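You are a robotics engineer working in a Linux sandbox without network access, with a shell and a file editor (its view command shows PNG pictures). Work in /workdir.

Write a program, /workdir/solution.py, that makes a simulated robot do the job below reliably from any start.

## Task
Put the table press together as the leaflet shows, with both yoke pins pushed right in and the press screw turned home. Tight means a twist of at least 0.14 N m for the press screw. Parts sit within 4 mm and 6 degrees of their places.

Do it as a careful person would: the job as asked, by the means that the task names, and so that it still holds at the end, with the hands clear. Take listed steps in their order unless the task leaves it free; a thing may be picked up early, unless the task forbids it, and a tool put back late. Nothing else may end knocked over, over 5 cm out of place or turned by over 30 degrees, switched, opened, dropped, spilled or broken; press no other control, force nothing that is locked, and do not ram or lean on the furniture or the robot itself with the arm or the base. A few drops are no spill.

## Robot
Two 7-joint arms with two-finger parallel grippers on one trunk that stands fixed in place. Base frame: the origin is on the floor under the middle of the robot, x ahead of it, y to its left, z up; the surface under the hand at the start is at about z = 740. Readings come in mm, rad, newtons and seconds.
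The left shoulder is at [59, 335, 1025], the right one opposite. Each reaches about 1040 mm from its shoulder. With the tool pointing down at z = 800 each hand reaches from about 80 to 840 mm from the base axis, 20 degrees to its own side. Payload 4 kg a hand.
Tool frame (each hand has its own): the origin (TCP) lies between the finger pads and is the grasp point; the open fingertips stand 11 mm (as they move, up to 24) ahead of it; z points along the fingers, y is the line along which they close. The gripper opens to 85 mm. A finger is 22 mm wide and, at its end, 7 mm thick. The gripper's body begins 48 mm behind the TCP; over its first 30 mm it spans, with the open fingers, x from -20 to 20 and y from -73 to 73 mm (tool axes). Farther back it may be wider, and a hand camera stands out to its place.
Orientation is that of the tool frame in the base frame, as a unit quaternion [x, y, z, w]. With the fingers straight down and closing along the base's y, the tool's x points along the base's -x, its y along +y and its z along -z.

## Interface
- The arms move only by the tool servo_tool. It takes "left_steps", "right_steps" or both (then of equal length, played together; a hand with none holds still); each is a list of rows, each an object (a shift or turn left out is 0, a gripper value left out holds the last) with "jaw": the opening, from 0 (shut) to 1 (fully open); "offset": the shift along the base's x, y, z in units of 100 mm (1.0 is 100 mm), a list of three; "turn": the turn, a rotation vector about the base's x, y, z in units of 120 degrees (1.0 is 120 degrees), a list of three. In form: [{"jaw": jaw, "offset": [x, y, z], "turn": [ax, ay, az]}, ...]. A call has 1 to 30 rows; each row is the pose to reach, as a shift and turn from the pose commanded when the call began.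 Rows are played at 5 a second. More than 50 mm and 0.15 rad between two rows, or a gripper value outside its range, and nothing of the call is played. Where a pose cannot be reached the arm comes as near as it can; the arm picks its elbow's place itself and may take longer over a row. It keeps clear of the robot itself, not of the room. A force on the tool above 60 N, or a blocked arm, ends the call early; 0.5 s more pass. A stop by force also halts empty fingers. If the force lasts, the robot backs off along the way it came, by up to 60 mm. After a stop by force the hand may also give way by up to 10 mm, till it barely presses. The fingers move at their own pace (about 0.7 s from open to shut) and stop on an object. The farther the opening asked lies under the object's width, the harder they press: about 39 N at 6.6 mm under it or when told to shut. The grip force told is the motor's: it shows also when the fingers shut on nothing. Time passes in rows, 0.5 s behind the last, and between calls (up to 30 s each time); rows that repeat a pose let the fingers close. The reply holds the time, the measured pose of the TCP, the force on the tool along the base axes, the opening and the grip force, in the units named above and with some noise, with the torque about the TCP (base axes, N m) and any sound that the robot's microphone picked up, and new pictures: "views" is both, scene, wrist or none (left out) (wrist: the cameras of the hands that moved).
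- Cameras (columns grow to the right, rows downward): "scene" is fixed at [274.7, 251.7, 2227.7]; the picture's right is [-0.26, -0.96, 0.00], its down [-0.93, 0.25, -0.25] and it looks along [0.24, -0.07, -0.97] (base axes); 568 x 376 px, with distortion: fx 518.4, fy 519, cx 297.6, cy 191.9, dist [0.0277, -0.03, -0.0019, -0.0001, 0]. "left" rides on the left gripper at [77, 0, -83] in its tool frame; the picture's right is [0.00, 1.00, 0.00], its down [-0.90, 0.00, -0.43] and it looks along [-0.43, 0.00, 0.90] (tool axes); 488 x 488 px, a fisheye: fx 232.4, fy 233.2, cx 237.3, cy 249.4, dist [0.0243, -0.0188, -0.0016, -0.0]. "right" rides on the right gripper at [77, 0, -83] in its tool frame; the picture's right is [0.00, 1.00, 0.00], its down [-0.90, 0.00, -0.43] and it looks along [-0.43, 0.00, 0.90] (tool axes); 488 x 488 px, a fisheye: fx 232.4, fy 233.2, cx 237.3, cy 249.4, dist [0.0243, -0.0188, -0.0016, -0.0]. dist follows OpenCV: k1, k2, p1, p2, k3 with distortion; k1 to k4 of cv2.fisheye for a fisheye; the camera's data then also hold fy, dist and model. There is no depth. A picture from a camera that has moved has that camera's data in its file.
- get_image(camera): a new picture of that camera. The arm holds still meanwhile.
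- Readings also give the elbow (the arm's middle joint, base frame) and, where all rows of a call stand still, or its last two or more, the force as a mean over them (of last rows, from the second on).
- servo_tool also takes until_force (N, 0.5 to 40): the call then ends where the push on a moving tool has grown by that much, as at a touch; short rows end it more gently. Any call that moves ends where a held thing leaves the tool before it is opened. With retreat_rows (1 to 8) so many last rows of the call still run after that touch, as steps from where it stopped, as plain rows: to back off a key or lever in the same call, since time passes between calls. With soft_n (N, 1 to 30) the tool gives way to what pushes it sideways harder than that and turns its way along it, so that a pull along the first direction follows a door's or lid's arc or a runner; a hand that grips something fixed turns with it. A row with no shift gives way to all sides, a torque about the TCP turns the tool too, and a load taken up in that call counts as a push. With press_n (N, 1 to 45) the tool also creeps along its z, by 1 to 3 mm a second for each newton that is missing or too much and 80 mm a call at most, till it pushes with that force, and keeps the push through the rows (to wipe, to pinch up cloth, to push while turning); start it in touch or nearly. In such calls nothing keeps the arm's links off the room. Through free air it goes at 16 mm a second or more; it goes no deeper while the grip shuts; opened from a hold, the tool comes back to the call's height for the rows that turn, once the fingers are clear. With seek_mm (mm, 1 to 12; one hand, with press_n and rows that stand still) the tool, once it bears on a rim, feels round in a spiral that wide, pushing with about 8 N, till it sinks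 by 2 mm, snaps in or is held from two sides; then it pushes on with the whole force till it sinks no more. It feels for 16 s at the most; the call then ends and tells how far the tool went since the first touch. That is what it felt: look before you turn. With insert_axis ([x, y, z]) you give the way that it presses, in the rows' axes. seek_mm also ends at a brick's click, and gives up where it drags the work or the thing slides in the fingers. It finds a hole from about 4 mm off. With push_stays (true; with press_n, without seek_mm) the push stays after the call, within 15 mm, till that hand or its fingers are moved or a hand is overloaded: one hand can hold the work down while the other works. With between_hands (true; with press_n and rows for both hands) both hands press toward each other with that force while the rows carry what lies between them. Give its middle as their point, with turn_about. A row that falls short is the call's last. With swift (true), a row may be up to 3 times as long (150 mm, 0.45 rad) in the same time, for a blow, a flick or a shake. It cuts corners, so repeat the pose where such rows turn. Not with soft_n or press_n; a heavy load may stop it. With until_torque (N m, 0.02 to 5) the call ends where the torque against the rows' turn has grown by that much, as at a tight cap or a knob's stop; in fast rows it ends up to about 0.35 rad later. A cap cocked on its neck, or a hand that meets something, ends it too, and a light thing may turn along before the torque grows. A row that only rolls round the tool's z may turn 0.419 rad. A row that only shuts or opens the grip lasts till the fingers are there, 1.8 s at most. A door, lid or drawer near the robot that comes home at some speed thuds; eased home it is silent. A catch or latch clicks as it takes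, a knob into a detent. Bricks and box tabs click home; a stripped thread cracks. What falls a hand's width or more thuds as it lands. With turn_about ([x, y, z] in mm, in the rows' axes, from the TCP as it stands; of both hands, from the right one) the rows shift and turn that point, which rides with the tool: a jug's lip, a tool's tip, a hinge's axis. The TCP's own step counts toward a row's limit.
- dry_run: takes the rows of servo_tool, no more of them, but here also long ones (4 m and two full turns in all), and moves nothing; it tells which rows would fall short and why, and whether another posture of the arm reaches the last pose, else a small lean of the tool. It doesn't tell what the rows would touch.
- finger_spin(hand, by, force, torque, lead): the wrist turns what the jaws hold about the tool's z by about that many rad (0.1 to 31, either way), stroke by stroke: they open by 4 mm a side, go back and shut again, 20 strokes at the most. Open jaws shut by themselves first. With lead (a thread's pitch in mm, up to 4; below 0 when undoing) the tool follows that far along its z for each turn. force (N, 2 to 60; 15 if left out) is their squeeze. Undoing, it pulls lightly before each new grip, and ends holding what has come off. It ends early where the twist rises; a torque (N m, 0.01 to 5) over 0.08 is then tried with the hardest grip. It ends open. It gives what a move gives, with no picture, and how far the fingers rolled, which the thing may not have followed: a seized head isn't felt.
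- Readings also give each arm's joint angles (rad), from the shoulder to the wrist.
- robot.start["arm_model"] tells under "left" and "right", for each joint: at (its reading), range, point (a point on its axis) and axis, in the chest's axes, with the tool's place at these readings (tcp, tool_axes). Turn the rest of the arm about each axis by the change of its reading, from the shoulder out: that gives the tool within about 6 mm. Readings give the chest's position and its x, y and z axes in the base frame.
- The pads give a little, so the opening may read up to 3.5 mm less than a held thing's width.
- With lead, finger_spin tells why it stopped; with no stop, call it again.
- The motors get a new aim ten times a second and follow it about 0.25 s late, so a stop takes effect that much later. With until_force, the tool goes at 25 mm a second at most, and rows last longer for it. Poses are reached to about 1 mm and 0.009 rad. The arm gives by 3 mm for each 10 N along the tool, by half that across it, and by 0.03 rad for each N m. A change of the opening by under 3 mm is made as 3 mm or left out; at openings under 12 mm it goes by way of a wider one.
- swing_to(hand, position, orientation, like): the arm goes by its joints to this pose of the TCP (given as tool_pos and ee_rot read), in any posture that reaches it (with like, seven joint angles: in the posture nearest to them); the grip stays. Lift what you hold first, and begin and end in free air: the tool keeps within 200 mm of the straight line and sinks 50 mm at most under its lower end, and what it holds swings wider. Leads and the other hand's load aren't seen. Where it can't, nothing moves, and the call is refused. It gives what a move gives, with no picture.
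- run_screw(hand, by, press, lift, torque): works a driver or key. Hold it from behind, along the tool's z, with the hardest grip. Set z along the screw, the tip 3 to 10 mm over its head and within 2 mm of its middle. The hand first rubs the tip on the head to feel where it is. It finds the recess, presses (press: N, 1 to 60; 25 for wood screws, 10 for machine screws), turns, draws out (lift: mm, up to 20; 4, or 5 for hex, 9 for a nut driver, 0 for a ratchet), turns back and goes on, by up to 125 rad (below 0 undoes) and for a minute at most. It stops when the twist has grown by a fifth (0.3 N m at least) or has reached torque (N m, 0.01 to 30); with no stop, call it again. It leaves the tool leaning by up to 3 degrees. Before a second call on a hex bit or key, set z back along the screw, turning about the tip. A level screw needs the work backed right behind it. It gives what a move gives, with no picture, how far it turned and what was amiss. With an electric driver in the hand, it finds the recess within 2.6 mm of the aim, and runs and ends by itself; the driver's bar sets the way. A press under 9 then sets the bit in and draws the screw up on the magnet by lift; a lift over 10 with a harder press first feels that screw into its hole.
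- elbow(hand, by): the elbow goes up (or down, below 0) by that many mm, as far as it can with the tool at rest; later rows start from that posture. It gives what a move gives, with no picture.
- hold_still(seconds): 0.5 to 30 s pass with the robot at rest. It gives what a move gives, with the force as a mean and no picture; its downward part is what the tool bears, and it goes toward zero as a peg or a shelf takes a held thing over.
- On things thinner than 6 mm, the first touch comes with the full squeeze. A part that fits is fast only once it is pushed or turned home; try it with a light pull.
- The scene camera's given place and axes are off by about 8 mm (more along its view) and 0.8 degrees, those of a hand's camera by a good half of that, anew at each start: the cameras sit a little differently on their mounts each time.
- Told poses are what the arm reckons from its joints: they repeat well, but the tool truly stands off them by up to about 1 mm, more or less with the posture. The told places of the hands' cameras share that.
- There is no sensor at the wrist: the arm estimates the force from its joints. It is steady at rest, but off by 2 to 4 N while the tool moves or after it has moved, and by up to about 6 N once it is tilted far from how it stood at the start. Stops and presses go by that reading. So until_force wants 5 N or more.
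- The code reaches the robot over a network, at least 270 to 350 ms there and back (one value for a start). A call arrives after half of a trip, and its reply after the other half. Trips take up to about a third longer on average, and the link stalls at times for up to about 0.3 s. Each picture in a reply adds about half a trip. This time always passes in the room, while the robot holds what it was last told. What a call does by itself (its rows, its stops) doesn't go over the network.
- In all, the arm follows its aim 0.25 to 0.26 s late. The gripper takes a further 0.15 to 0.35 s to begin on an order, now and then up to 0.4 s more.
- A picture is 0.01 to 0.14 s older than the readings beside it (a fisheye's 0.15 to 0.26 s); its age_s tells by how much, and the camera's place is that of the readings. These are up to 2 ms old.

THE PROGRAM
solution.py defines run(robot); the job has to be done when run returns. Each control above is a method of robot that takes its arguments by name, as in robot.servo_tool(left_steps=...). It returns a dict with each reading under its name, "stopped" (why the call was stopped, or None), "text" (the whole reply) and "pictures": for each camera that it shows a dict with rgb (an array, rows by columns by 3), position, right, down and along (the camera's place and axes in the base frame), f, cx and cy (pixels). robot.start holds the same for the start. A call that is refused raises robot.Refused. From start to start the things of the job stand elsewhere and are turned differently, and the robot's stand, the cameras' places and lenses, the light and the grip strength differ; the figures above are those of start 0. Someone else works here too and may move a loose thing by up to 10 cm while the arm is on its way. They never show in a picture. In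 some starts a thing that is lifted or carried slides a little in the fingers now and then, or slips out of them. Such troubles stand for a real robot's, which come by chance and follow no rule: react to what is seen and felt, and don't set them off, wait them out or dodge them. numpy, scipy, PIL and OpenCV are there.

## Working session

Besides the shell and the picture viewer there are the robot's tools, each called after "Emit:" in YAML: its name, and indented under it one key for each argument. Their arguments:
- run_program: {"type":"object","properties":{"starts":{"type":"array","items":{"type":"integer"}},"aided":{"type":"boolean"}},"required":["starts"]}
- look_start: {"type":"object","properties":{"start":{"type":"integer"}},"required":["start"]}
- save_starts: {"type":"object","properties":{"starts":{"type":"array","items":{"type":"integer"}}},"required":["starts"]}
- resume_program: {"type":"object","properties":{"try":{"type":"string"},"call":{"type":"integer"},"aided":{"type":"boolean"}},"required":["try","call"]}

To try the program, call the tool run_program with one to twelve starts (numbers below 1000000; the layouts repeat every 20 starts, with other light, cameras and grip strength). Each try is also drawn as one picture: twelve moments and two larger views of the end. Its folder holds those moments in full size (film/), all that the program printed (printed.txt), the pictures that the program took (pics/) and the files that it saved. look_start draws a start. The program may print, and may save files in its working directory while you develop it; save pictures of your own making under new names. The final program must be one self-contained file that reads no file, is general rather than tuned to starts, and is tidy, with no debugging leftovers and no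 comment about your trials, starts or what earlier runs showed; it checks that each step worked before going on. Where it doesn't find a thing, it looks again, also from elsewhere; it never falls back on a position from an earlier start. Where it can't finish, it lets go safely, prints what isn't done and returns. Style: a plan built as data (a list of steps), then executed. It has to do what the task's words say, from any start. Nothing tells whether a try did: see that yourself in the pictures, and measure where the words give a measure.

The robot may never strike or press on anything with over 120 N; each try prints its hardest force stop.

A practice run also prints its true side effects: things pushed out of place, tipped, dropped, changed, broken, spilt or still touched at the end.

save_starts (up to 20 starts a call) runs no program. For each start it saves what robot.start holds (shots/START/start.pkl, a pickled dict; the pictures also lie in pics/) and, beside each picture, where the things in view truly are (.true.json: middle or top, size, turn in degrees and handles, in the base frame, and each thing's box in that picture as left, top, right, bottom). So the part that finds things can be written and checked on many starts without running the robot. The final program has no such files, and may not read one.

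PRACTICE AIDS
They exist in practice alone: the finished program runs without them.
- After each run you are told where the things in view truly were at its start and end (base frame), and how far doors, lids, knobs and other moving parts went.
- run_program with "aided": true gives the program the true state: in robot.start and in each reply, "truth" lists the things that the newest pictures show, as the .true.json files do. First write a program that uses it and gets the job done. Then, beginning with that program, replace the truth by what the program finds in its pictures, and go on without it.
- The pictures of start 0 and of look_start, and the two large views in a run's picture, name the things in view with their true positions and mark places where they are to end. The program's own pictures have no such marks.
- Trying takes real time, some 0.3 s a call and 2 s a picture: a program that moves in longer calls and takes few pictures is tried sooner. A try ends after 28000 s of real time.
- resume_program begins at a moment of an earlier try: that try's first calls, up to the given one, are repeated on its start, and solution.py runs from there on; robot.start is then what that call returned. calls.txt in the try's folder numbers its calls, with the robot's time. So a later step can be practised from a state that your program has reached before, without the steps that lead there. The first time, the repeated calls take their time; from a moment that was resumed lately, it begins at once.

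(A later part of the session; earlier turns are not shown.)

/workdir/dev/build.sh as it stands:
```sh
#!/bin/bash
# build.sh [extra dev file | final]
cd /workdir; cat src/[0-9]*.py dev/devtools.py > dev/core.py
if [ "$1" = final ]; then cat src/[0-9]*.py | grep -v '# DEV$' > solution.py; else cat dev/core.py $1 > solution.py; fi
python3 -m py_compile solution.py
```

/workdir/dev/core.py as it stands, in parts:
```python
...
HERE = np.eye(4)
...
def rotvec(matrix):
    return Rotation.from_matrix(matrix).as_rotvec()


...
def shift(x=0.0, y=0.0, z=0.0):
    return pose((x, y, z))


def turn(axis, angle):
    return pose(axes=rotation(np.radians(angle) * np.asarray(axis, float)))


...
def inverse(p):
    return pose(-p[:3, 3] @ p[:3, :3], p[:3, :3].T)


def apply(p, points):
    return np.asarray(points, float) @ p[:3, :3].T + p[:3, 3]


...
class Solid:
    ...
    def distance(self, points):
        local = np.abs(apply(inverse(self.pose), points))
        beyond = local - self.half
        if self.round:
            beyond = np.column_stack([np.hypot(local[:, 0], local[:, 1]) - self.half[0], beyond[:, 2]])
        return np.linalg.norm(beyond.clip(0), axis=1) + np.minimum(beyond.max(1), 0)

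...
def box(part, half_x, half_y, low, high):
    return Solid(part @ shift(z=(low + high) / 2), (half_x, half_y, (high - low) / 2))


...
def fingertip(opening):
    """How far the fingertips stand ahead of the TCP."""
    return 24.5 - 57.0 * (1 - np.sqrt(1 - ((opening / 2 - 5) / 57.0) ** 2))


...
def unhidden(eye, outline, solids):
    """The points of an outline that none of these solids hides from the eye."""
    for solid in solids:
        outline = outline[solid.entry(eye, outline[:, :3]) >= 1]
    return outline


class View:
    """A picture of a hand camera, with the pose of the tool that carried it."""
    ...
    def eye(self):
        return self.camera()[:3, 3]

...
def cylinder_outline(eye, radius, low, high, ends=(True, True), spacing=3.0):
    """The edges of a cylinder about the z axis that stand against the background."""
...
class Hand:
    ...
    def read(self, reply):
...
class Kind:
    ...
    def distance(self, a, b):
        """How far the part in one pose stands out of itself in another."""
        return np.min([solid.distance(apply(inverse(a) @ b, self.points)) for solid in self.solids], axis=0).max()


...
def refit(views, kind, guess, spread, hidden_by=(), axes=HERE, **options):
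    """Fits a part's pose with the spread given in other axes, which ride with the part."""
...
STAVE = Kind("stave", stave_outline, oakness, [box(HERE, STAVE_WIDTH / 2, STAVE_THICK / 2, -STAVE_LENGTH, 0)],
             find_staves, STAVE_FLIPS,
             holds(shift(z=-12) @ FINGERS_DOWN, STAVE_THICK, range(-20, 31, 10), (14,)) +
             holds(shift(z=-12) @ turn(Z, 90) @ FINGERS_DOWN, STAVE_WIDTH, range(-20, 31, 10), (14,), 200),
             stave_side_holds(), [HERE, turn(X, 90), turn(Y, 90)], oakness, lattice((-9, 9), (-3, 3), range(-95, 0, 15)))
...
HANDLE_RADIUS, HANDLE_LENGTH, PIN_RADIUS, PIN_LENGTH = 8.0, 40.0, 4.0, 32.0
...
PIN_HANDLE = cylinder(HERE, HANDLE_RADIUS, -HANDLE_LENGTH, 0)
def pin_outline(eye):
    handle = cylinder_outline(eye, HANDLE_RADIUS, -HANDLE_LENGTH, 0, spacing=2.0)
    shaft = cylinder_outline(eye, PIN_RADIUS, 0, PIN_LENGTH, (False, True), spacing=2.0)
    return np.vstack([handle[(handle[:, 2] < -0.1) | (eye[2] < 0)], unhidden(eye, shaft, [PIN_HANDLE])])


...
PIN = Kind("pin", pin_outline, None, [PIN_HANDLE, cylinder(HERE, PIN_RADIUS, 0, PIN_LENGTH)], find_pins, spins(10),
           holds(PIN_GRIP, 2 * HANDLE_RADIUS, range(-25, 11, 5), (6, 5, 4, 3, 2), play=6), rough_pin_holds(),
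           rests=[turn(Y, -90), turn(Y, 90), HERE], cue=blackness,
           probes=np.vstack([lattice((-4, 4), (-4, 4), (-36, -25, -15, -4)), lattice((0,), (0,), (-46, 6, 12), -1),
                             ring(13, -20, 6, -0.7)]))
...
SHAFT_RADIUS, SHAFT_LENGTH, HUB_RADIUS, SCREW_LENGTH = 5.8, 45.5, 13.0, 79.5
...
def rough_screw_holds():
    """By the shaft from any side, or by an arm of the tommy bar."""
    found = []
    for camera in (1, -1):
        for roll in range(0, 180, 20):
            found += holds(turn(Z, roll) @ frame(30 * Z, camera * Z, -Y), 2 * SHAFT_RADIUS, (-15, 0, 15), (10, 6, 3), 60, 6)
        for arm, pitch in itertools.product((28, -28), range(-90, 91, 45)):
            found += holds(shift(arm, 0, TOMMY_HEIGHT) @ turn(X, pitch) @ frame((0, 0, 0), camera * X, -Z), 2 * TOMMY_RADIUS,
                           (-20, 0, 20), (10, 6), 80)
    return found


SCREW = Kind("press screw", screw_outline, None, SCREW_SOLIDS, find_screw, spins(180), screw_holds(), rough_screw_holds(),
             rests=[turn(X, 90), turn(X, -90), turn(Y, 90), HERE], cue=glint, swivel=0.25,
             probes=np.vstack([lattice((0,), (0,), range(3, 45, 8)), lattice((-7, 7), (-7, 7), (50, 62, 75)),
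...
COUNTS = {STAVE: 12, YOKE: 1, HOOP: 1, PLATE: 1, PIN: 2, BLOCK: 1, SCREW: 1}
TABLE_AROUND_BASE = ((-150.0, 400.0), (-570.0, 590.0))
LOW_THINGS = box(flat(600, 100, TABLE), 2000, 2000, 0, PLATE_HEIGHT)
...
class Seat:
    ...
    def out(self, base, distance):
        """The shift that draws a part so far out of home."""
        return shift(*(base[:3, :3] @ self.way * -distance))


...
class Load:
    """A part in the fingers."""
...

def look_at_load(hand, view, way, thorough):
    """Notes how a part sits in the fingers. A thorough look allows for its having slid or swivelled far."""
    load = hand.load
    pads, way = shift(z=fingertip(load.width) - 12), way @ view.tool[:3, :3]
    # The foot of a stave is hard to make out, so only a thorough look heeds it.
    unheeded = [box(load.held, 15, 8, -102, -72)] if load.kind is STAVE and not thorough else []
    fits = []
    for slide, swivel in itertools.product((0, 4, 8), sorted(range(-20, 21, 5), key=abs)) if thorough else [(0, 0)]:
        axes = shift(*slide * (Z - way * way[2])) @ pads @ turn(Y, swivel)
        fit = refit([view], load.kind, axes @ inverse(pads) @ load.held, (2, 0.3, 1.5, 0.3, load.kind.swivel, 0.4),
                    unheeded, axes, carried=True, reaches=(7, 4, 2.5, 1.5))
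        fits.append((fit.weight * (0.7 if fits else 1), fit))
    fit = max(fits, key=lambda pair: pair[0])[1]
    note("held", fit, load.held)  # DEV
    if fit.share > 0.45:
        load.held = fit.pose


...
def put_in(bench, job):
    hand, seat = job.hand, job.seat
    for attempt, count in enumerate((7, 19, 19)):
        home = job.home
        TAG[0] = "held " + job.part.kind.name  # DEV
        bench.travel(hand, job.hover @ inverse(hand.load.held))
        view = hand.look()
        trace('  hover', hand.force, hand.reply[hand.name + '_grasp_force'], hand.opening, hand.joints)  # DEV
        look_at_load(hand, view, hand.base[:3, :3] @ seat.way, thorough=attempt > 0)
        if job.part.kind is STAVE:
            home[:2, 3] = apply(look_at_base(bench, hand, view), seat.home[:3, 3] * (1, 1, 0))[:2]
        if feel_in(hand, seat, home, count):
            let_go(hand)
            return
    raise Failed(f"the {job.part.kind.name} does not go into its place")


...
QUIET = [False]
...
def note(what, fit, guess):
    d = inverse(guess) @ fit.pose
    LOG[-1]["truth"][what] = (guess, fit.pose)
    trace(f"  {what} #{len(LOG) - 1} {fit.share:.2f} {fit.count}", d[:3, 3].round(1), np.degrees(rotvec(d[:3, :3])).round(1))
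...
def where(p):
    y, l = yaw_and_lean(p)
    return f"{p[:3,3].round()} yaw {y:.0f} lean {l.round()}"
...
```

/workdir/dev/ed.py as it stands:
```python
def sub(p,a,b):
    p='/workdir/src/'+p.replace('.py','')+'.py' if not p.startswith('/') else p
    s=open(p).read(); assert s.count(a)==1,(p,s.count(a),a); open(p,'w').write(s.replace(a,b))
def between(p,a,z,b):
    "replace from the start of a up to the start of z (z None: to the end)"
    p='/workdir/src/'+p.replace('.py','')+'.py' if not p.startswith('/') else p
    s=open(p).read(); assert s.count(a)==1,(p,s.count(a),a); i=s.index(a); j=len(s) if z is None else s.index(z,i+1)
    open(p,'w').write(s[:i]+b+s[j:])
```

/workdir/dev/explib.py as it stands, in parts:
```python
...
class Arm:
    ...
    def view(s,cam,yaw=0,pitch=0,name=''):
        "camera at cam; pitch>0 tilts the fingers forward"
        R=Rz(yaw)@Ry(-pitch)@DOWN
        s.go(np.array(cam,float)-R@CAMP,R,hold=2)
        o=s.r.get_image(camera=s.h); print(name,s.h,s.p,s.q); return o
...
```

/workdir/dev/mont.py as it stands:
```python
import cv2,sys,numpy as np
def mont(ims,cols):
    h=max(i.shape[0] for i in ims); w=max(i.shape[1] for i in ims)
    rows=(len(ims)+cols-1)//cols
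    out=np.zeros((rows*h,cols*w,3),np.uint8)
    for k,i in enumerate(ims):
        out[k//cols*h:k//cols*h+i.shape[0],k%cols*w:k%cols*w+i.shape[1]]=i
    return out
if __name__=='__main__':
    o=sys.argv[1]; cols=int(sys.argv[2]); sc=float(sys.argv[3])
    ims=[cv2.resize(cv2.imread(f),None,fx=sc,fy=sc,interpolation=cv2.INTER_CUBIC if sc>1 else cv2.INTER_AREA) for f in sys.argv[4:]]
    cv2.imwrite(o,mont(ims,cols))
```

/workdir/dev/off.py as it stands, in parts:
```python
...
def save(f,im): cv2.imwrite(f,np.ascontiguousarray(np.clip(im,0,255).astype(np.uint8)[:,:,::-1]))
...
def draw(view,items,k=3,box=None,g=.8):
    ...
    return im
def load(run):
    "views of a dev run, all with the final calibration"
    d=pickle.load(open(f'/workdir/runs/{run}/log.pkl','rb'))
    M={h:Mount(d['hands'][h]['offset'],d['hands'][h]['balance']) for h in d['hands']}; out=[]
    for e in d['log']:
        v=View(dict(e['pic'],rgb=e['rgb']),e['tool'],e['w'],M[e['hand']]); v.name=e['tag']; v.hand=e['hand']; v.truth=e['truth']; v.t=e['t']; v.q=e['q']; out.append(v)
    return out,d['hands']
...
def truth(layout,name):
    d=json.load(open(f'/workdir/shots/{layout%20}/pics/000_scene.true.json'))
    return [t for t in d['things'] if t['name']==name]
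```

View /workdir/v/a.png

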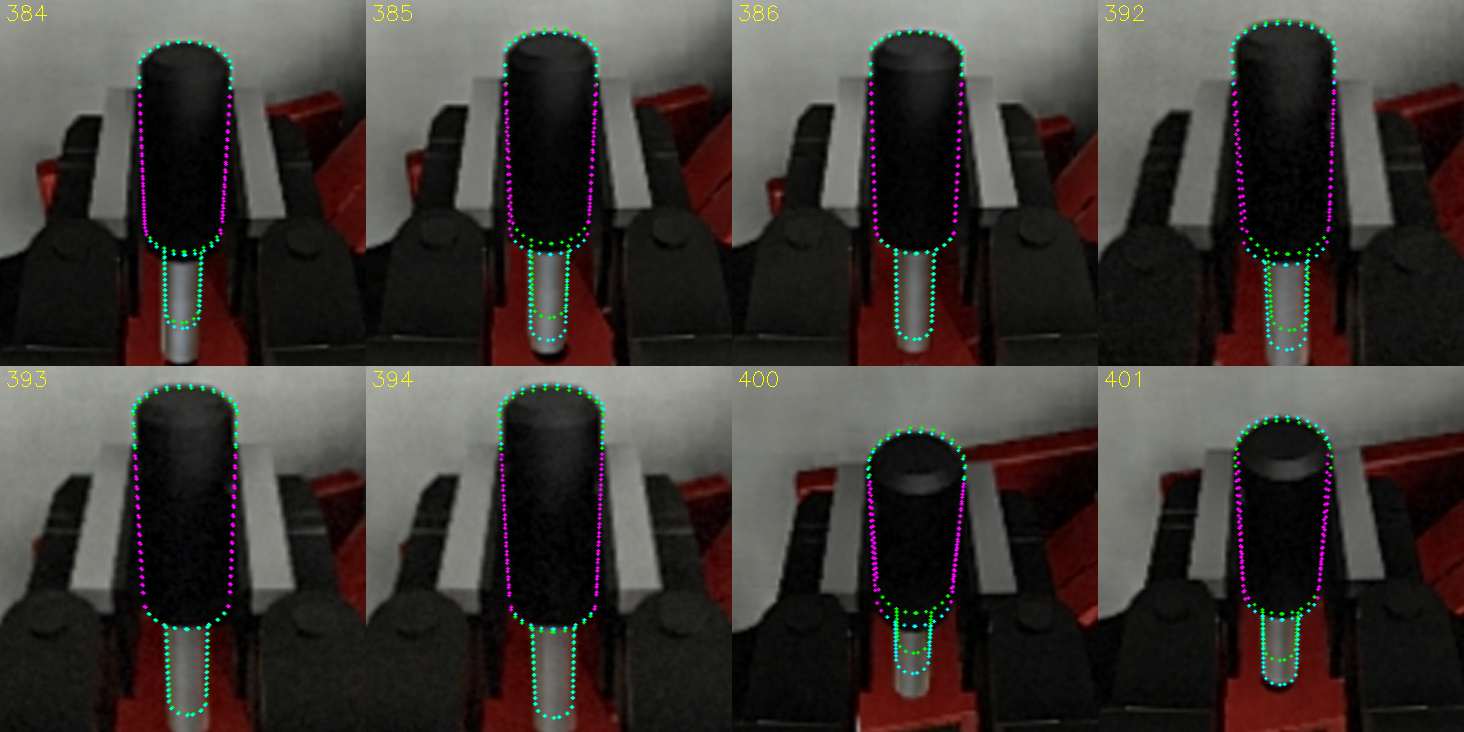

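```bash
cd /workdir && cat > /tmp/a.py <<'EOF'
import sys; sys.path.insert(0,'/workdir/dev')
from off import *
vs,h=load('023_start90'); ims=[]
pads=shift(z=fingertip(16)-12)
for i in (384,385,386,392,393,394,400,401):
    v=vs[i]; g,f=v.truth['held']
    if i in (384,392,400): g0=g
    fits=[]
    for sl,ax,sw in itertools.product((-4,0,4,8),(-4,0,4),range(-30,31,5)):
        axes=shift(x=ax,z=sl)@pads@turn(Y,sw)
        fit=refit([v],PIN,axes@inverse(pads)@g0,(2,.3,1.5,.3,2,.4),[],axes,carried=True,reaches=(7,4,2.5,1.5))
        d=inverse(g0)@fit.pose
        fits.append((round(fit.weight,1),round(fit.share,2),fit.count,(sl,ax,sw),apply(d,(0,0,-22)).round(1),apply(d,(0,0,32)).round(1),np.degrees(rotvec(d[:3,:3]))[1].round(1),fit))
    fits.sort(key=lambda f:-f[0]); print(i)
    for f in fits[:5]: print('  ',*f[:-1])
    ims.append(draw(v,[(v.tool@fits[0][-1].pose,PIN.outline)],3,122))
save('/workdir/v/a.png',mont(ims[:8],4))
EOF
OMP_NUM_THREADS=1 python3 /tmp/a.py
```

```text
384
   18.1 0.7 42 (0, 4, -10) [  0.8   0.2 -22. ] [11.9  0.6 30.8] 11.8
   15.0 0.66 39 (4, 0, -10) [ -1.5   0.2 -19.8] [10.7  0.6 32.8] 13.1
   14.0 0.72 42 (0, 4, -5) [  2.1  -0.1 -22.6] [ 7.8 -0.3 31.1] 6.0
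   12.4 0.67 40 (0, 0, -10) [  0.3  -0.1 -21.4] [10.9 -0.3 31.5] 11.4
   12.1 0.68 41 (-4, 0, -5) [  3.2  -0.1 -23.4] [ 7.8 -0.3 30.4] 4.9
385
   18.8 0.7 42 (0, 4, -15) [ -0.2   0.2 -21.9] [11.8  0.4 30.8] 12.8
   18.6 0.7 42 (0, 4, -10) [  0.5   0.2 -22.3] [11.2  0.4 30.7] 11.4
   17.5 0.69 41 (0, 4, -5) [  1.8   0.2 -23. ] [ 8.   0.4 30.6] 6.6
   17.5 0.69 41 (4, 0, -15) [ -2.5   0.2 -19.5] [10.7  0.4 32.8] 14.1
   17.2 0.69 41 (4, 4, -15) [ -1.5   0.1 -20.7] [11.4  0.3 31.7] 13.8
386
   20.0 0.78 47 (0, 0, -15) [ -0.8  -0.  -21.2] [11.6 -0.1 31.4] 13.3
   19.1 0.78 47 (-4, 0, -15) [  0.9  -0.  -22.5] [12.2 -0.1 30.3] 12.1
   18.0 0.76 44 (0, 0, -5) [  1.2   0.  -22.1] [ 7.7 -0.  31.5] 6.9
   17.7 0.77 46 (0, 4, -15) [ -0.2  -0.  -21.8] [12.  -0.1 30.9] 13.0
   17.7 0.76 44 (4, 0, -10) [ -1.7  -0.  -20. ] [10.5 -0.  32.6] 13.0
392
   21.8 0.74 45 (0, 0, -15) [ -0.8   0.1 -21.4] [12.   0.3 31. ] 13.7
   20.3 0.72 44 (4, 4, -15) [ -1.5   0.1 -20.9] [11.9  0.3 31.4] 14.4
   18.9 0.7 43 (0, 4, -15) [ -0.4   0.1 -21.9] [12.2  0.3 30.6] 13.5
   18.8 0.7 43 (0, -4, -10) [ -0.9   0.2 -20.9] [10.3  0.3 32. ] 11.9
   18.8 0.7 43 (4, 0, -10) [ -1.8   0.1 -20.2] [10.8  0.3 32.3] 13.5
393
   24.7 0.77 47 (0, 4, -5) [  1.6   0.3 -22.9] [ 7.1  0.6 30.9] 5.9
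   18.3 0.69 42 (-4, 0, -5) [  2.5   0.3 -23.5] [ 7.2  0.5 30.3] 5.0
   18.3 0.69 42 (-4, 4, -5) [  2.9   0.2 -23.9] [ 7.4  0.5 29.9] 4.8
   18.1 0.69 41 (-4, 0, 0) [  3.7   0.3 -24.2] [ 5.6  0.6 29.8] 2.0
   17.5 0.69 41 (0, 4, 0) [  0.3   0.4 -22.6] [-0.9  0.9 31.4] -1.2
394
   27.8 0.8 49 (0, 0, -5) [  0.8   0.2 -22.3] [ 6.5  0.6 31.4] 6.1
   22.8 0.75 46 (0, 4, -5) [  1.3   0.2 -22.9] [ 7.   0.5 30.8] 6.0
   22.7 0.75 46 (0, 0, -15) [ -1.2   0.1 -21.5] [11.6  0.3 31. ] 13.7
   22.7 0.75 46 (0, 0, -10) [ -0.4   0.2 -21.9] [11.   0.4 30.9] 12.2
   22.7 0.75 46 (0, 4, -15) [ -0.7   0.1 -21.9] [11.8  0.3 30.6] 13.5
400
   37.4 0.94 45 (8, -4, -10) [ -2.9   0.1 -14.7] [10.1  0.3 37.7] 14.0
   36.9 0.92 48 (0, -4, -10) [  0.1   0.2 -18.9] [11.   0.3 34. ] 11.6
   36.5 0.91 48 (4, 0, -15) [ -1.3   0.1 -17.2] [11.1  0.3 35.3] 13.2
   36.4 0.91 48 (4, -4, -15) [ -1.8   0.1 -16.3] [11.   0.3 36.1] 13.7
   36.4 0.91 48 (4, -4, -10) [ -1.3   0.1 -17. ] [10.7  0.3 35.6] 12.8
401
   45.5 0.96 51 (4, -4, -15) [ -2.    0.1 -16.7] [10.9  0.2 35.8] 13.8
   45.2 0.96 51 (4, -4, -10) [ -1.4   0.1 -17.4] [10.7  0.2 35.3] 13.0
   45.0 0.96 50 (4, 0, -15) [ -1.4   0.1 -17.6] [11.1  0.2 34.9] 13.3
   44.7 0.96 50 (4, 0, -10) [ -0.9   0.1 -18.2] [10.9  0.2 34.5] 12.6
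   44.7 0.98 49 (8, -4, -10) [ -3.2   0.1 -15. ] [10.1  0.2 37.4] 14.2
```

View /workdir/v/a.png

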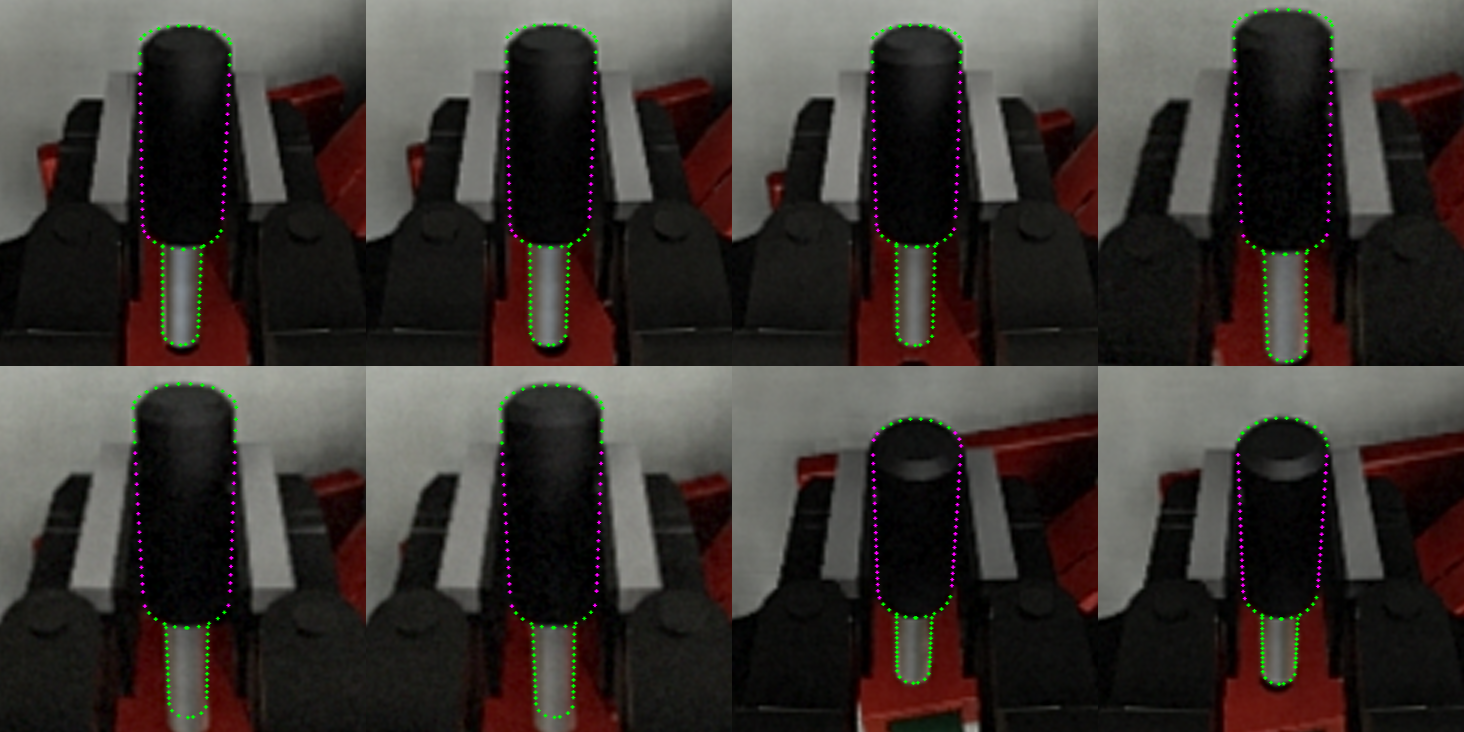

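```bash
cd /workdir && cat > /tmp/a.py <<'EOF'
import sys; sys.path.insert(0,'/workdir/dev')
from off import *
QUIET[0]=True
core.note=lambda *a:None
def outline2(eye):
    handle = cylinder_outline(eye, HANDLE_RADIUS, -HANDLE_LENGTH, 0, spacing=2.0)
    shaft = cylinder_outline(eye, PIN_RADIUS, 0, PIN_LENGTH, (False, True), spacing=2.0)
    tip=shaft[shaft[:,2]>PIN_LENGTH-.1]
    return np.vstack([handle[(handle[:, 2] < -0.1) | (eye[2] < 0)], unhidden(eye, np.vstack([shaft,tip,tip]), [PIN_HANDLE])])
class H: pass
for run in sorted(glob.glob('/workdir/runs/02[23]_*')):
    vs,h=load(run.split('/')[-1])
    for i,v in enumerate(vs):
        if v.name=='held pin' and 'held' in v.truth:
            g,f=v.truth['held']; out=[]
            for o in (pin_outline,outline2):
                PIN.outline=o; hand=H(); hand.load=Load(PIN,g,16.,None,None)
                look_at_load(hand,v,X,True); out.append(apply(inverse(f)@hand.load.held,(0,0,32))[:2].round(1))
            if max(map(length,out))>.5: print(run[-7:],i,*out)
EOF
OMP_NUM_THREADS=1 timeout 560 python3 /tmp/a.py
```

```text
bash:  9537 Killed                     OMP_NUM_THREADS=1 timeout 560 python3 /tmp/a.py
```

```bash
cd /workdir && python3 - <<'EOF'
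s=open('dev/off.py').read()
s=s.replace('def load(run):','def load(run,tag=None):').replace("    for e in d['log']:\n        v=View(dict(e['pic'],rgb=e['rgb']),e['tool'],e['w'],M[e['hand']]); v.name","    for i,e in enumerate(d['log']):\n        if tag and tag not in e['tag']: continue\n        v=View(dict(e['pic'],rgb=e['rgb']),e['tool'],e['w'],M[e['hand']]); v.i=i; v.name")
open('dev/off.py','w').write(s)
EOF
sed -i "s/load(run.split('\/')\[-1\])/load(run.split('\/')[-1],'held pin')/; s/print(run\[-7:\],i,/print(run[-7:],v.i,/" /tmp/a.py; OMP_NUM_THREADS=1 timeout 560 python3 /tmp/a.py
```

```text
start64 80 [-1.  0.] [-1.8  0. ]
start64 82 [-1.1  0. ] [-1.1  0.1]
start65 48 [-1.2  0. ] [-1.2  0. ]
start65 50 [-1.7  0.1] [-2.2  0.1]
start66 53 [-1.5 -0. ] [-2.2 -0.1]
start67 48 [-1.1  0. ] [-1.1  0. ]
start67 50 [-3.1  0.3] [-1.   0.2]
start68 51 [-1.3 -0.1] [-2.2 -0.2]
start69 48 [-1.4  0. ] [-0.1 -0.1]
start69 50 [-3.6  0.3] [-1.2  0.3]
start70 58 [-3.3  0.1] [-3.3  0.1]
start72 51 [-4.2  0. ] [-1.5  0.1]
start72 53 [-2.1 -0.2] [-0.   0.1]
start73 53 [-3.5  0.1] [-0.2  0.3]
start73 55 [-5.1 -0.2] [ 2. -0.]
start75 55 [-3.6  0.2] [-1.2  0. ]
start76 71 [-0.9  0. ] [-0.8  0. ]
start77 87 [-4.   0.1] [-0.1  0.1]
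start78 104 [-1.   0.1] [-1.  0.]
start78 115 [-3.1 -0.2] [-0. -0.]
start79 281 [-2.7  0.2] [-0.1  0. ]
start79 292 [-1.1  0. ] [-1.   0.1]
start80 157 [-1.3 -0.1] [-1.2 -0. ]
start82 76 [-1.2  0. ] [-1.2 -0. ]
start82 87 [-2.1 -0.2] [-2.3 -0.2]
start83 85 [-1.  0.] [-1.  0.]
start86 95 [-1.3  0. ] [-1.2 -0. ]
start86 97 [-12.3  -0.5] [-1.3 -0.2]
start90 384 [ 9.3 -0.1] [10.1 -0.1]
start90 385 [ 0. -0.] [2.6 0.1]
start90 386 [ 0. -0.] [ 3.4 -0.1]
start90 392 [ 6.3 -0.2] [ 6.3 -0.2]
start90 394 [ 0. -0.] [ 5.4 -0.3]
start90 400 [5.2 0. ] [5.2 0. ]
start90 403 [-3.3  0.2] [ 0.2 -0.1]
start91 92 [-2.1  0.1] [ 0. -0.]
start91 94 [-4.1 -0.1] [-3.7 -0.1]
start93 75 [ 0. -0.] [-1.1 -0. ]
```

```bash
cd /workdir && cat > /tmp/a.py <<'EOF'
import sys; sys.path.insert(0,'/workdir/dev')
from off import *
def outline2(eye):
    handle = cylinder_outline(eye, HANDLE_RADIUS, -HANDLE_LENGTH, 0, spacing=2.0)
    shaft = cylinder_outline(eye, PIN_RADIUS, 0, PIN_LENGTH, (False, True), spacing=2.0)
    tip=shaft[shaft[:,2]>PIN_LENGTH-.1]
    return np.vstack([handle[(handle[:, 2] < -0.1) | (eye[2] < 0)], unhidden(eye, np.vstack([shaft,tip,tip]), [PIN_HANDLE])])
PIN.outline=outline2
pads=shift(z=fingertip(16)-12)
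for run in sorted(glob.glob('/workdir/runs/02[23]_*')):
    vs,h=load(run.split('/')[-1],'held pin'); line=[]
    for v in vs:
        if 'held' in v.truth:
            g,f=v.truth['held']; fits=[]
            for slide,sw in itertools.product((0,4,8),sorted(range(-20,21,5),key=abs)):
                axes=shift(z=slide)@pads@turn(Y,sw)
                fits.append(refit([v],PIN,axes@inverse(pads)@g,(2,.3,1.5,.3,2,.4),[],axes,carried=True,reaches=(7,4,2.5,1.5)))
            b=max(fits,key=lambda f:f.weight); t=lambda q:apply(inverse(f)@q.pose,(0,0,32))[0].round(1)
            line.append(f"{v.i}: {fits[0].share:.2f} d{t(fits[0])} x{b.weight/fits[0].weight:.1f} d{t(b)}")
    print(run[-2:],' | '.join(line),flush=True)
EOF
OMP_NUM_THREADS=1 timeout 560 python3 /tmp/a.py
```

```text
64 80: 0.69 d0.0 x1.7 d-1.8 | 82: 0.69 d-0.0 x1.5 d-1.1
65 48: 0.69 d0.0 x1.7 d-1.2 | 50: 0.60 d0.0 x2.4 d-2.2
66 53: 0.56 d0.1 x2.2 d-2.2 | 64: 0.83 d0.1 x1.3 d-1.0
67 48: 0.73 d0.0 x1.5 d-1.1 | 50: 0.63 d-0.0 x1.8 d-1.0
68 49: 0.80 d0.0 x1.2 d-0.8 | 51: 0.77 d-0.1 x1.5 d-2.2
69 48: 0.80 d-0.1 x1.3 d-2.2 | 50: 0.55 d-0.0 x1.5 d-1.2
70 58: 0.69 d-0.0 x1.6 d-3.3 | 60: 0.83 d0.1 x1.2 d-0.7
71 
72 51: 0.60 d-0.0 x1.4 d-1.5 | 53: 0.54 d-0.0 x1.2 d-1.3
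73 53: 0.51 d-0.2 x1.4 d-1.6 | 55: 0.32 d-0.0 x2.2 d-1.3
74 49: 0.93 d0.1 x1.0 d-0.9
75 53: 0.67 d0.1 x1.3 d-0.9 | 55: 0.61 d0.0 x1.5 d-1.2
76 71: 0.64 d0.2 x1.6 d-0.8
77 87: 0.66 d-0.1 x1.1 d-1.1
78 104: 0.60 d0.1 x1.7 d-1.0 | 115: 0.69 d-0.0 x1.4 d-1.1
79 281: 0.55 d-0.1 x1.4 d-1.2 | 292: 0.57 d0.1 x1.6 d-1.0
80 157: 0.81 d0.1 x1.5 d-1.5 | 159: 0.57 d1.7 x2.2 d0.4 | 160: 0.75 d-4.2 x2.3 d0.6 | 161: 0.85 d0.0 x1.0 d0.0
81 103: 0.70 d0.1 x1.1 d-0.8
82 76: 0.76 d0.0 x1.5 d-1.2 | 87: 0.66 d-0.1 x1.8 d-2.3
83 83: 0.83 d-0.0 x1.3 d-1.1 | 85: 0.82 d0.0 x1.6 d-1.0
86 95: 0.65 d-0.0 x1.6 d-1.2 | 97: 0.40 d-0.1 x1.6 d-1.3
90 384: 0.38 d0.3 x10.2 d9.4 | 385: 0.32 d-8.1 x19.9 d2.6 | 386: 0.69 d3.6 x1.4 d3.4 | 392: 0.59 d-0.1 x3.2 d6.3 | 393: 0.69 d0.3 x1.1 d5.3 | 394: 0.70 d5.4 x1.3 d4.6 | 400: 0.38 d-10.8 x15.6 d4.3 | 401: 0.80 d1.4 x1.7 d-1.3 | 403: 0.72 d0.2 x1.2 d-0.9
91 92: 0.56 d0.0 x1.1 d-8.3 | 94: 0.57 d0.0 x1.5 d-3.7
93 75: 0.84 d0.1 x1.5 d-1.1
```

```bash
cd /workdir && cat > /tmp/e.py <<'EOF'
import sys; sys.path.insert(0,'/workdir/dev')
from ed import *
# pin outline
sub('60_parts','''    return np.vstack([handle[(handle[:, 2] < -0.1) | (eye[2] < 0)], unhidden(eye, shaft, [PIN_HANDLE])])''',
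'''    shaft = shaft.repeat(np.where(shaft[:, 2] > PIN_LENGTH - 0.1, 3, 1), axis=0)        # the tip matters most
    return np.vstack([handle[(handle[:, 2] < -0.1) | (eye[2] < 0)], unhidden(eye, shaft, [PIN_HANDLE])])''')
between('80_fit','def look_at_load','    note("held"','''def look_at_load(hand, view, way, doubt):
    """Notes how a part sits in the fingers. The more doubt, the sooner it is taken to have slid or swivelled far."""
    load = hand.load
    pads, way = shift(z=fingertip(load.width) - 12), way @ view.tool[:3, :3]
    # The foot of a stave is hard to make out, so it is heeded only in doubt.
    unheeded = [box(load.held, 15, 8, -102, -72)] if load.kind is STAVE and doubt < 0.5 else []
    fits = []
    for slide, swivel in itertools.product((0, 4, 8), sorted(range(-20, 21, 5), key=abs)):
        axes = shift(*slide * (Z - way * way[2])) @ pads @ turn(Y, swivel)
        fit = refit([view], load.kind, axes @ inverse(pads) @ load.held, (2, 0.3, 1.5, 0.3, load.kind.swivel, 0.4),
                    unheeded, axes, carried=True, reaches=(7, 4, 2.5, 1.5))
        fits.append((fit.weight * (doubt if fits else 1), fit))
    fit = max(fits, key=lambda pair: pair[0])[1]
''')
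sub('80_fit','for attempt, count in enumerate((7, 19, 19)):','for count, doubt in ((7, 0.35), (19, 0.7), (19, 1.0)):')
sub('80_fit','thorough=attempt > 0)','doubt)')
# screw on its head
sub('60_parts','2 * SHAFT_RADIUS, (-15, 0, 15), (10, 6, 3), 60, 6)','2 * SHAFT_RADIUS, (-45, -15, 0, 15, 45), (10, 6, 3), 60, 6)')
sub('60_parts','rests=[turn(X, 90), turn(X, -90), turn(Y, 90), HERE], cue=glint','rests=[turn(X, 90), turn(X, -90), turn(Y, 90), HERE, turn(X, 180)], cue=glint')
sub('70_bench','TABLE_AROUND_BASE = ((-150.0, 400.0)','TABLE_AROUND_BASE = ((-185.0, 400.0)')
EOF
python3 /tmp/e.py && dev/build.sh && cat > /tmp/a.py <<'EOF'
import sys; sys.path.insert(0,'/workdir/dev')
from off import *
QUIET[0]=True; core.note=lambda *a:None
K={k.name:k for k in COUNTS}
class H: pass
for run in sorted(glob.glob('/workdir/runs/02[23]_*'))[int(sys.argv[1])::2]:
    vs,h=load(run.split('/')[-1],'held'); line=[]; last=None
    for v in vs:
        if 'held' in v.truth:
            g,f=v.truth['held']; kind=K[v.name[5:]]
            first=last is None or v.i!=last+1; last=v.i
            if not first: continue
            hand=H(); hand.load=Load(kind,g,v.w,None,None)
            look_at_load(hand,v,X if kind is PIN else -Z,.35)
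            d=kind.distance(f,hand.load.held)
            if d>.6: line.append(f"{kind.name} {v.i}: {d:.1f} again={any(u.i==v.i+1 for u in vs)}")
    print(run[-2:],' | '.join(line),flush=True)
EOF
export OMP_NUM_THREADS=1; (timeout 570 python3 /tmp/a.py 0 & timeout 570 python3 /tmp/a.py 1; wait)
```

```text
Traceback (most recent call last):
  File "/tmp/a.py", line 13, in <module>
    hand=H(); hand.load=Load(kind,g,v.w,None,None)
                                    ^^^
AttributeError: 'View' object has no attribute 'w'
Traceback (most recent call last):
  File "/tmp/a.py", line 13, in <module>
    hand=H(); hand.load=Load(kind,g,v.w,None,None)
                                    ^^^
AttributeError: 'View' object has no attribute 'w'
```

```bash
cd /workdir && sed -i 's/v\.w,/v.opening,/' /tmp/a.py; export OMP_NUM_THREADS=1; (timeout 570 python3 /tmp/a.py 0 & timeout 570 python3 /tmp/a.py 1; wait)
```

```text
64 stave 32: 2.5 again=False
65 stave 30: 2.7 again=False | stave 38: 29.5 again=False | stave 40: 14.3 again=False | press screw 56: 1.5 again=False
67 stave 18: 2.3 again=False | stave 32: 29.2 again=False | press screw 56: 1.8 again=False
66 stave 22: 20.5 again=False | stave 26: 0.6 again=False | press screw 70: 3.7 again=True | press screw 78: 2.6 again=True | press screw 86: 2.4 again=False
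68 stave 18: 2.2 again=False | stave 35: 21.6 again=False | stave 37: 1.7 again=False | stave 39: 0.9 again=False | stave 41: 22.7 again=False | press screw 57: 2.3 again=False
69 stave 20: 3.1 again=False | stave 24: 1.1 again=False | stave 30: 21.8 again=False | stave 34: 22.4 again=False | stave 40: 3.2 again=False | press screw 56: 1.6 again=False
71 stave 24: 2.3 again=False | stave 26: 1.3 again=False | stave 47: 0.9 again=False
70 press screw 66: 1.7 again=False
73 stave 34: 1.8 again=False | stave 36: 6.7 again=False | pin 55: 3.1 again=False
72 stave 20: 3.9 again=True | stave 41: 15.4 again=False | stave 43: 1.7 again=False | press screw 64: 1.5 again=False
75 stave 32: 2.6 again=False | stave 34: 2.1 again=False | stave 36: 15.0 again=False | press screw 61: 2.4 again=True
74 stave 35: 1.6 again=False | stave 37: 2.9 again=False
77 stave 30: 28.6 again=False | stave 32: 28.3 again=False | stave 49: 28.6 again=False
76 stave 24: 1.8 again=False | stave 50: 1.5 again=False | stave 52: 14.5 again=False
79 stave 22: 1.0 again=False | stave 54: 1.3 again=False | press screw 307: 2.1 again=False
78 stave 61: 1.2 again=False | stave 67: 22.0 again=False | stave 74: 1.7 again=False
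81 stave 44: 0.6 again=False
80 stave 18: 1.9 again=False | stave 20: 2.4 again=False | stave 36: 3.1 again=False | stave 50: 1.1 again=False | pin 159: 1.7 again=True
83 stave 18: 2.6 again=False | stave 54: 10.7 again=False
82 stave 18: 0.6 again=False | stave 54: 16.7 again=False | stave 58: 1.5 again=False | stave 62: 1.1 again=False | press screw 93: 9.3 again=False
90 stave 22: 1.1 again=False | pin 384: 10.0 again=True | pin 392: 6.2 again=True | pin 400: 6.0 again=True
86 stave 60: 3.1 again=False | stave 62: 23.0 again=False | stave 66: 2.6 again=False | stave 68: 29.3 again=False | pin 97: 2.5 again=False
93 stave 20: 2.5 again=False | stave 26: 2.3 again=False | stave 30: 3.3 again=False | stave 49: 22.4 again=False
91 stave 50: 15.1 again=False
```

```bash
cd /workdir && cat > /tmp/e.py <<'EOF'
import sys; sys.path.insert(0,'/workdir/dev')
from ed import *
sub('80_fit','for slide, swivel in itertools.product((0, 4, 8), sorted(range(-20, 21, 5), key=abs)):','for slide, swivel in itertools.product((0, 4, 8), sorted(range(-20, 21, 5), key=abs)) if doubt else [(0, 0)]:')
sub('80_fit','if load.kind is STAVE and doubt < 0.5 else []','if load.kind is STAVE and not doubt else []')
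sub('80_fit','for count, doubt in ((7, 0.35), (19, 0.7), (19, 1.0)):','for count, doubt in ((7, 0.35 * (job.part.kind is PIN)), (19, 0.7), (19, 0.9)):')
sub('80_fit','''    if fit.share > 0.45:
        load.held''','''    if fit.share > 0.3:
        load.held''')
EOF
python3 /tmp/e.py && dev/build.sh && sed -i 's/else -Z,.35)/else -Z,.35*(kind is PIN))/' /tmp/a.py; export OMP_NUM_THREADS=1; (timeout 570 python3 /tmp/a.py 0 & timeout 570 python3 /tmp/a.py 1; wait) | grep : ; grep -h "  held" runs/02[23]_*/trace.txt | awk '$3<0.46' | cut -c1-100
```

```text
65 stave 30: 2.7 again=False | press screw 56: 1.5 again=False
67 press screw 56: 1.8 again=False
66 press screw 70: 3.7 again=True | press screw 78: 2.6 again=True | press screw 86: 2.4 again=False
69 press screw 56: 1.6 again=False
68 stave 39: 0.9 again=False | press screw 57: 2.3 again=False
70 press screw 66: 1.7 again=False
75 press screw 61: 2.4 again=True
72 press screw 64: 1.5 again=False
80 pin 159: 1.7 again=True
82 stave 58: 1.5 again=False | stave 62: 1.1 again=False
90 pin 384: 10.0 again=True | pin 392: 6.2 again=True | pin 400: 6.0 again=True
  held #32 0.40 8 [-0.2 -0.2 -0.4] [-0.1 -0.4  0.1]
  held #30 0.18 4 [-2.2 -0.2 -1.6] [-0.2 -0.1  0.1]
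  held #38 0.35 7 [0.2 0.  0.1] [ 0.1 -0.2 -0. ]
  held #40 0.45 9 [ 0.6 -0.2 -0.1] [-0.1 -0.7  0.1]
  held #26 0.43 9 [-0.3  0.2 -0.1] [ 0.1  0.1 -0.1]
  held #18 0.43 6 [1.  0.1 0. ] [ 0.1 -0.7 -0. ]
  held #32 0.43 6 [ 0.3 -0.   0.2] [-0.  0. -0.]
  held #35 0.35 7 [-0.1  0.1 -0.3] [ 0.1 -0.3 -0. ]
  held #37 0.35 7 [0.3 0.  0.3] [ 0.  0. -0.]
  held #39 0.05 1 [ 0.3 -0.1  0. ] [-0.1 -0.3  0. ]
  held #41 0.25 5 [-0.2  0.1 -0.1] [ 0.1  0.1 -0.1]
  held #20 0.43 6 [0.6 0.1 0.1] [ 0.1 -0.6 -0. ]
  held #30 0.40 8 [0.4 0.3 0.1] [ 0.2 -0.2 -0.1]
  held #34 0.35 7 [0.2 0.  0.1] [-0.  0. -0.]
  held #56 0.37 53 [-0.4 -3.  -1.7] [-1.1  0.6  0.1]
  held #26 0.45 9 [ 1.3 -0.   0.9] [-0.  -0.1  0. ]
  held #47 0.43 9 [-0.5 -0.1 -0.1] [-0.1  0.2  0. ]
  held #41 0.20 4 [-0.3 -0.1 -0.3] [-0.1 -0.3  0. ]
  held #53 0.41 20 [-0.4  0.   2.2] [-0.  -1.8 -0. ]
  held #36 0.45 10 [-1.  -0.2 -1.2] [-0.1 -0.8  0.1]
  held #53 0.39 22 [-0.7  0.3  2.5] [-0.4 -1.5 -0. ]
  held #55 0.26 14 [-1.1  0.   2.8] [-0.  -1.7 -0. ]
  held #35 0.40 8 [ 0.6 -0.2  0.2] [-0.1 -0.3  0.1]
  held #39 0.45 9 [0.3 0.1 0. ] [ 0.  -0.1 -0. ]
  held #36 0.35 7 [ 0.2  0.1 -0.1] [ 0.1 -0.3 -0. ]
  held #50 0.45 9 [-0.1 -0.1  0.2] [-0.1  0.3  0.1]
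  held #52 0.35 7 [ 0.5 -0.1  0.5] [-0.1  0.3  0.1]
  held #30 0.35 7 [ 0.2 -0.1 -0. ] [-0.  -0.2  0. ]
  held #32 0.39 7 [ 0.9 -0.1  0.3] [-0.1 -0.3  0. ]
  held #49 0.35 8 [-1.3  0.1 -0.9] [ 0.1 -0.3 -0. ]
  held #67 0.30 6 [-0.  -0.  -0.1] [-0.  -0.2  0. ]
  held #74 0.32 7 [-1.4 -0.  -0.9] [-0.  -0.1  0. ]
  held #307 0.43 59 [-0.1 -0.7 -1.8] [-0.  -0.3  0. ]
  held #20 0.40 8 [ 1.3 -0.1  0.6] [-0.1 -0.3  0.1]
  held #50 0.44 14 [-0.8  0.1 -0.2] [ 0.1  0.2 -0.1]
  held #44 0.45 9 [0.2 0.1 0. ] [ 0.  -0.2 -0. ]
  held #18 0.35 7 [0.3 0.1 0. ] [ 0.1 -0.2 -0. ]
  held #54 0.35 7 [0.5 0.1 0. ] [ 0.1 -0.5 -0. ]
  held #56 0.45 9 [0.2 0.  0. ] [ 0.  -0.1 -0. ]
  held #58 0.10 2 [-0.6  0.1  0. ] [ 0.1  0.5 -0. ]
  held #62 0.30 6 [0.  0.2 0.4] [ 0.1  0.6 -0.1]
  held #66 0.00 0 [0. 0. 0.] [ 0. -0. -0.]
  held #93 0.36 28 [-1.1  0.5  0.5] [-0.1 -0.  -0.3]
  held #54 0.45 10 [ 0.3 -0.  -0. ] [-0.  -0.2  0. ]
  held #62 0.35 7 [-0.4  0.1 -0. ] [ 0.1  0.2 -0. ]
  held #66 0.33 6 [ 0.3 -0.1 -0.1] [-0.1 -0.2  0. ]
  held #68 0.15 3 [-0.3 -0.1 -0.3] [-0.1 -0.2  0. ]
  held #97 0.36 21 [-0.9 -0.1  2.3] [ 0.  -1.2  0. ]
  held #22 0.45 9 [-0.4 -0.1  0. ] [-0.1  0.4  0. ]
  held #50 0.45 9 [-0.   0.1 -0.2] [ 0.1 -0.2 -0. ]
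  held #20 0.30 6 [-0.1  0.1  0. ] [ 0.1  0.  -0.1]
  held #26 0.45 9 [ 0.2 -0.1  0.2] [-0.  -0.1  0. ]
  held #30 0.35 7 [-0.  -0.1  0. ] [-0.  0.  0.]
  held #43 0.35 7 [0. 0. 0.] [ 0.  -0.1 -0. ]
  held #49 0.36 8 [-1.2 -0.2 -0.8] [-0.1 -0.2  0.1]
```

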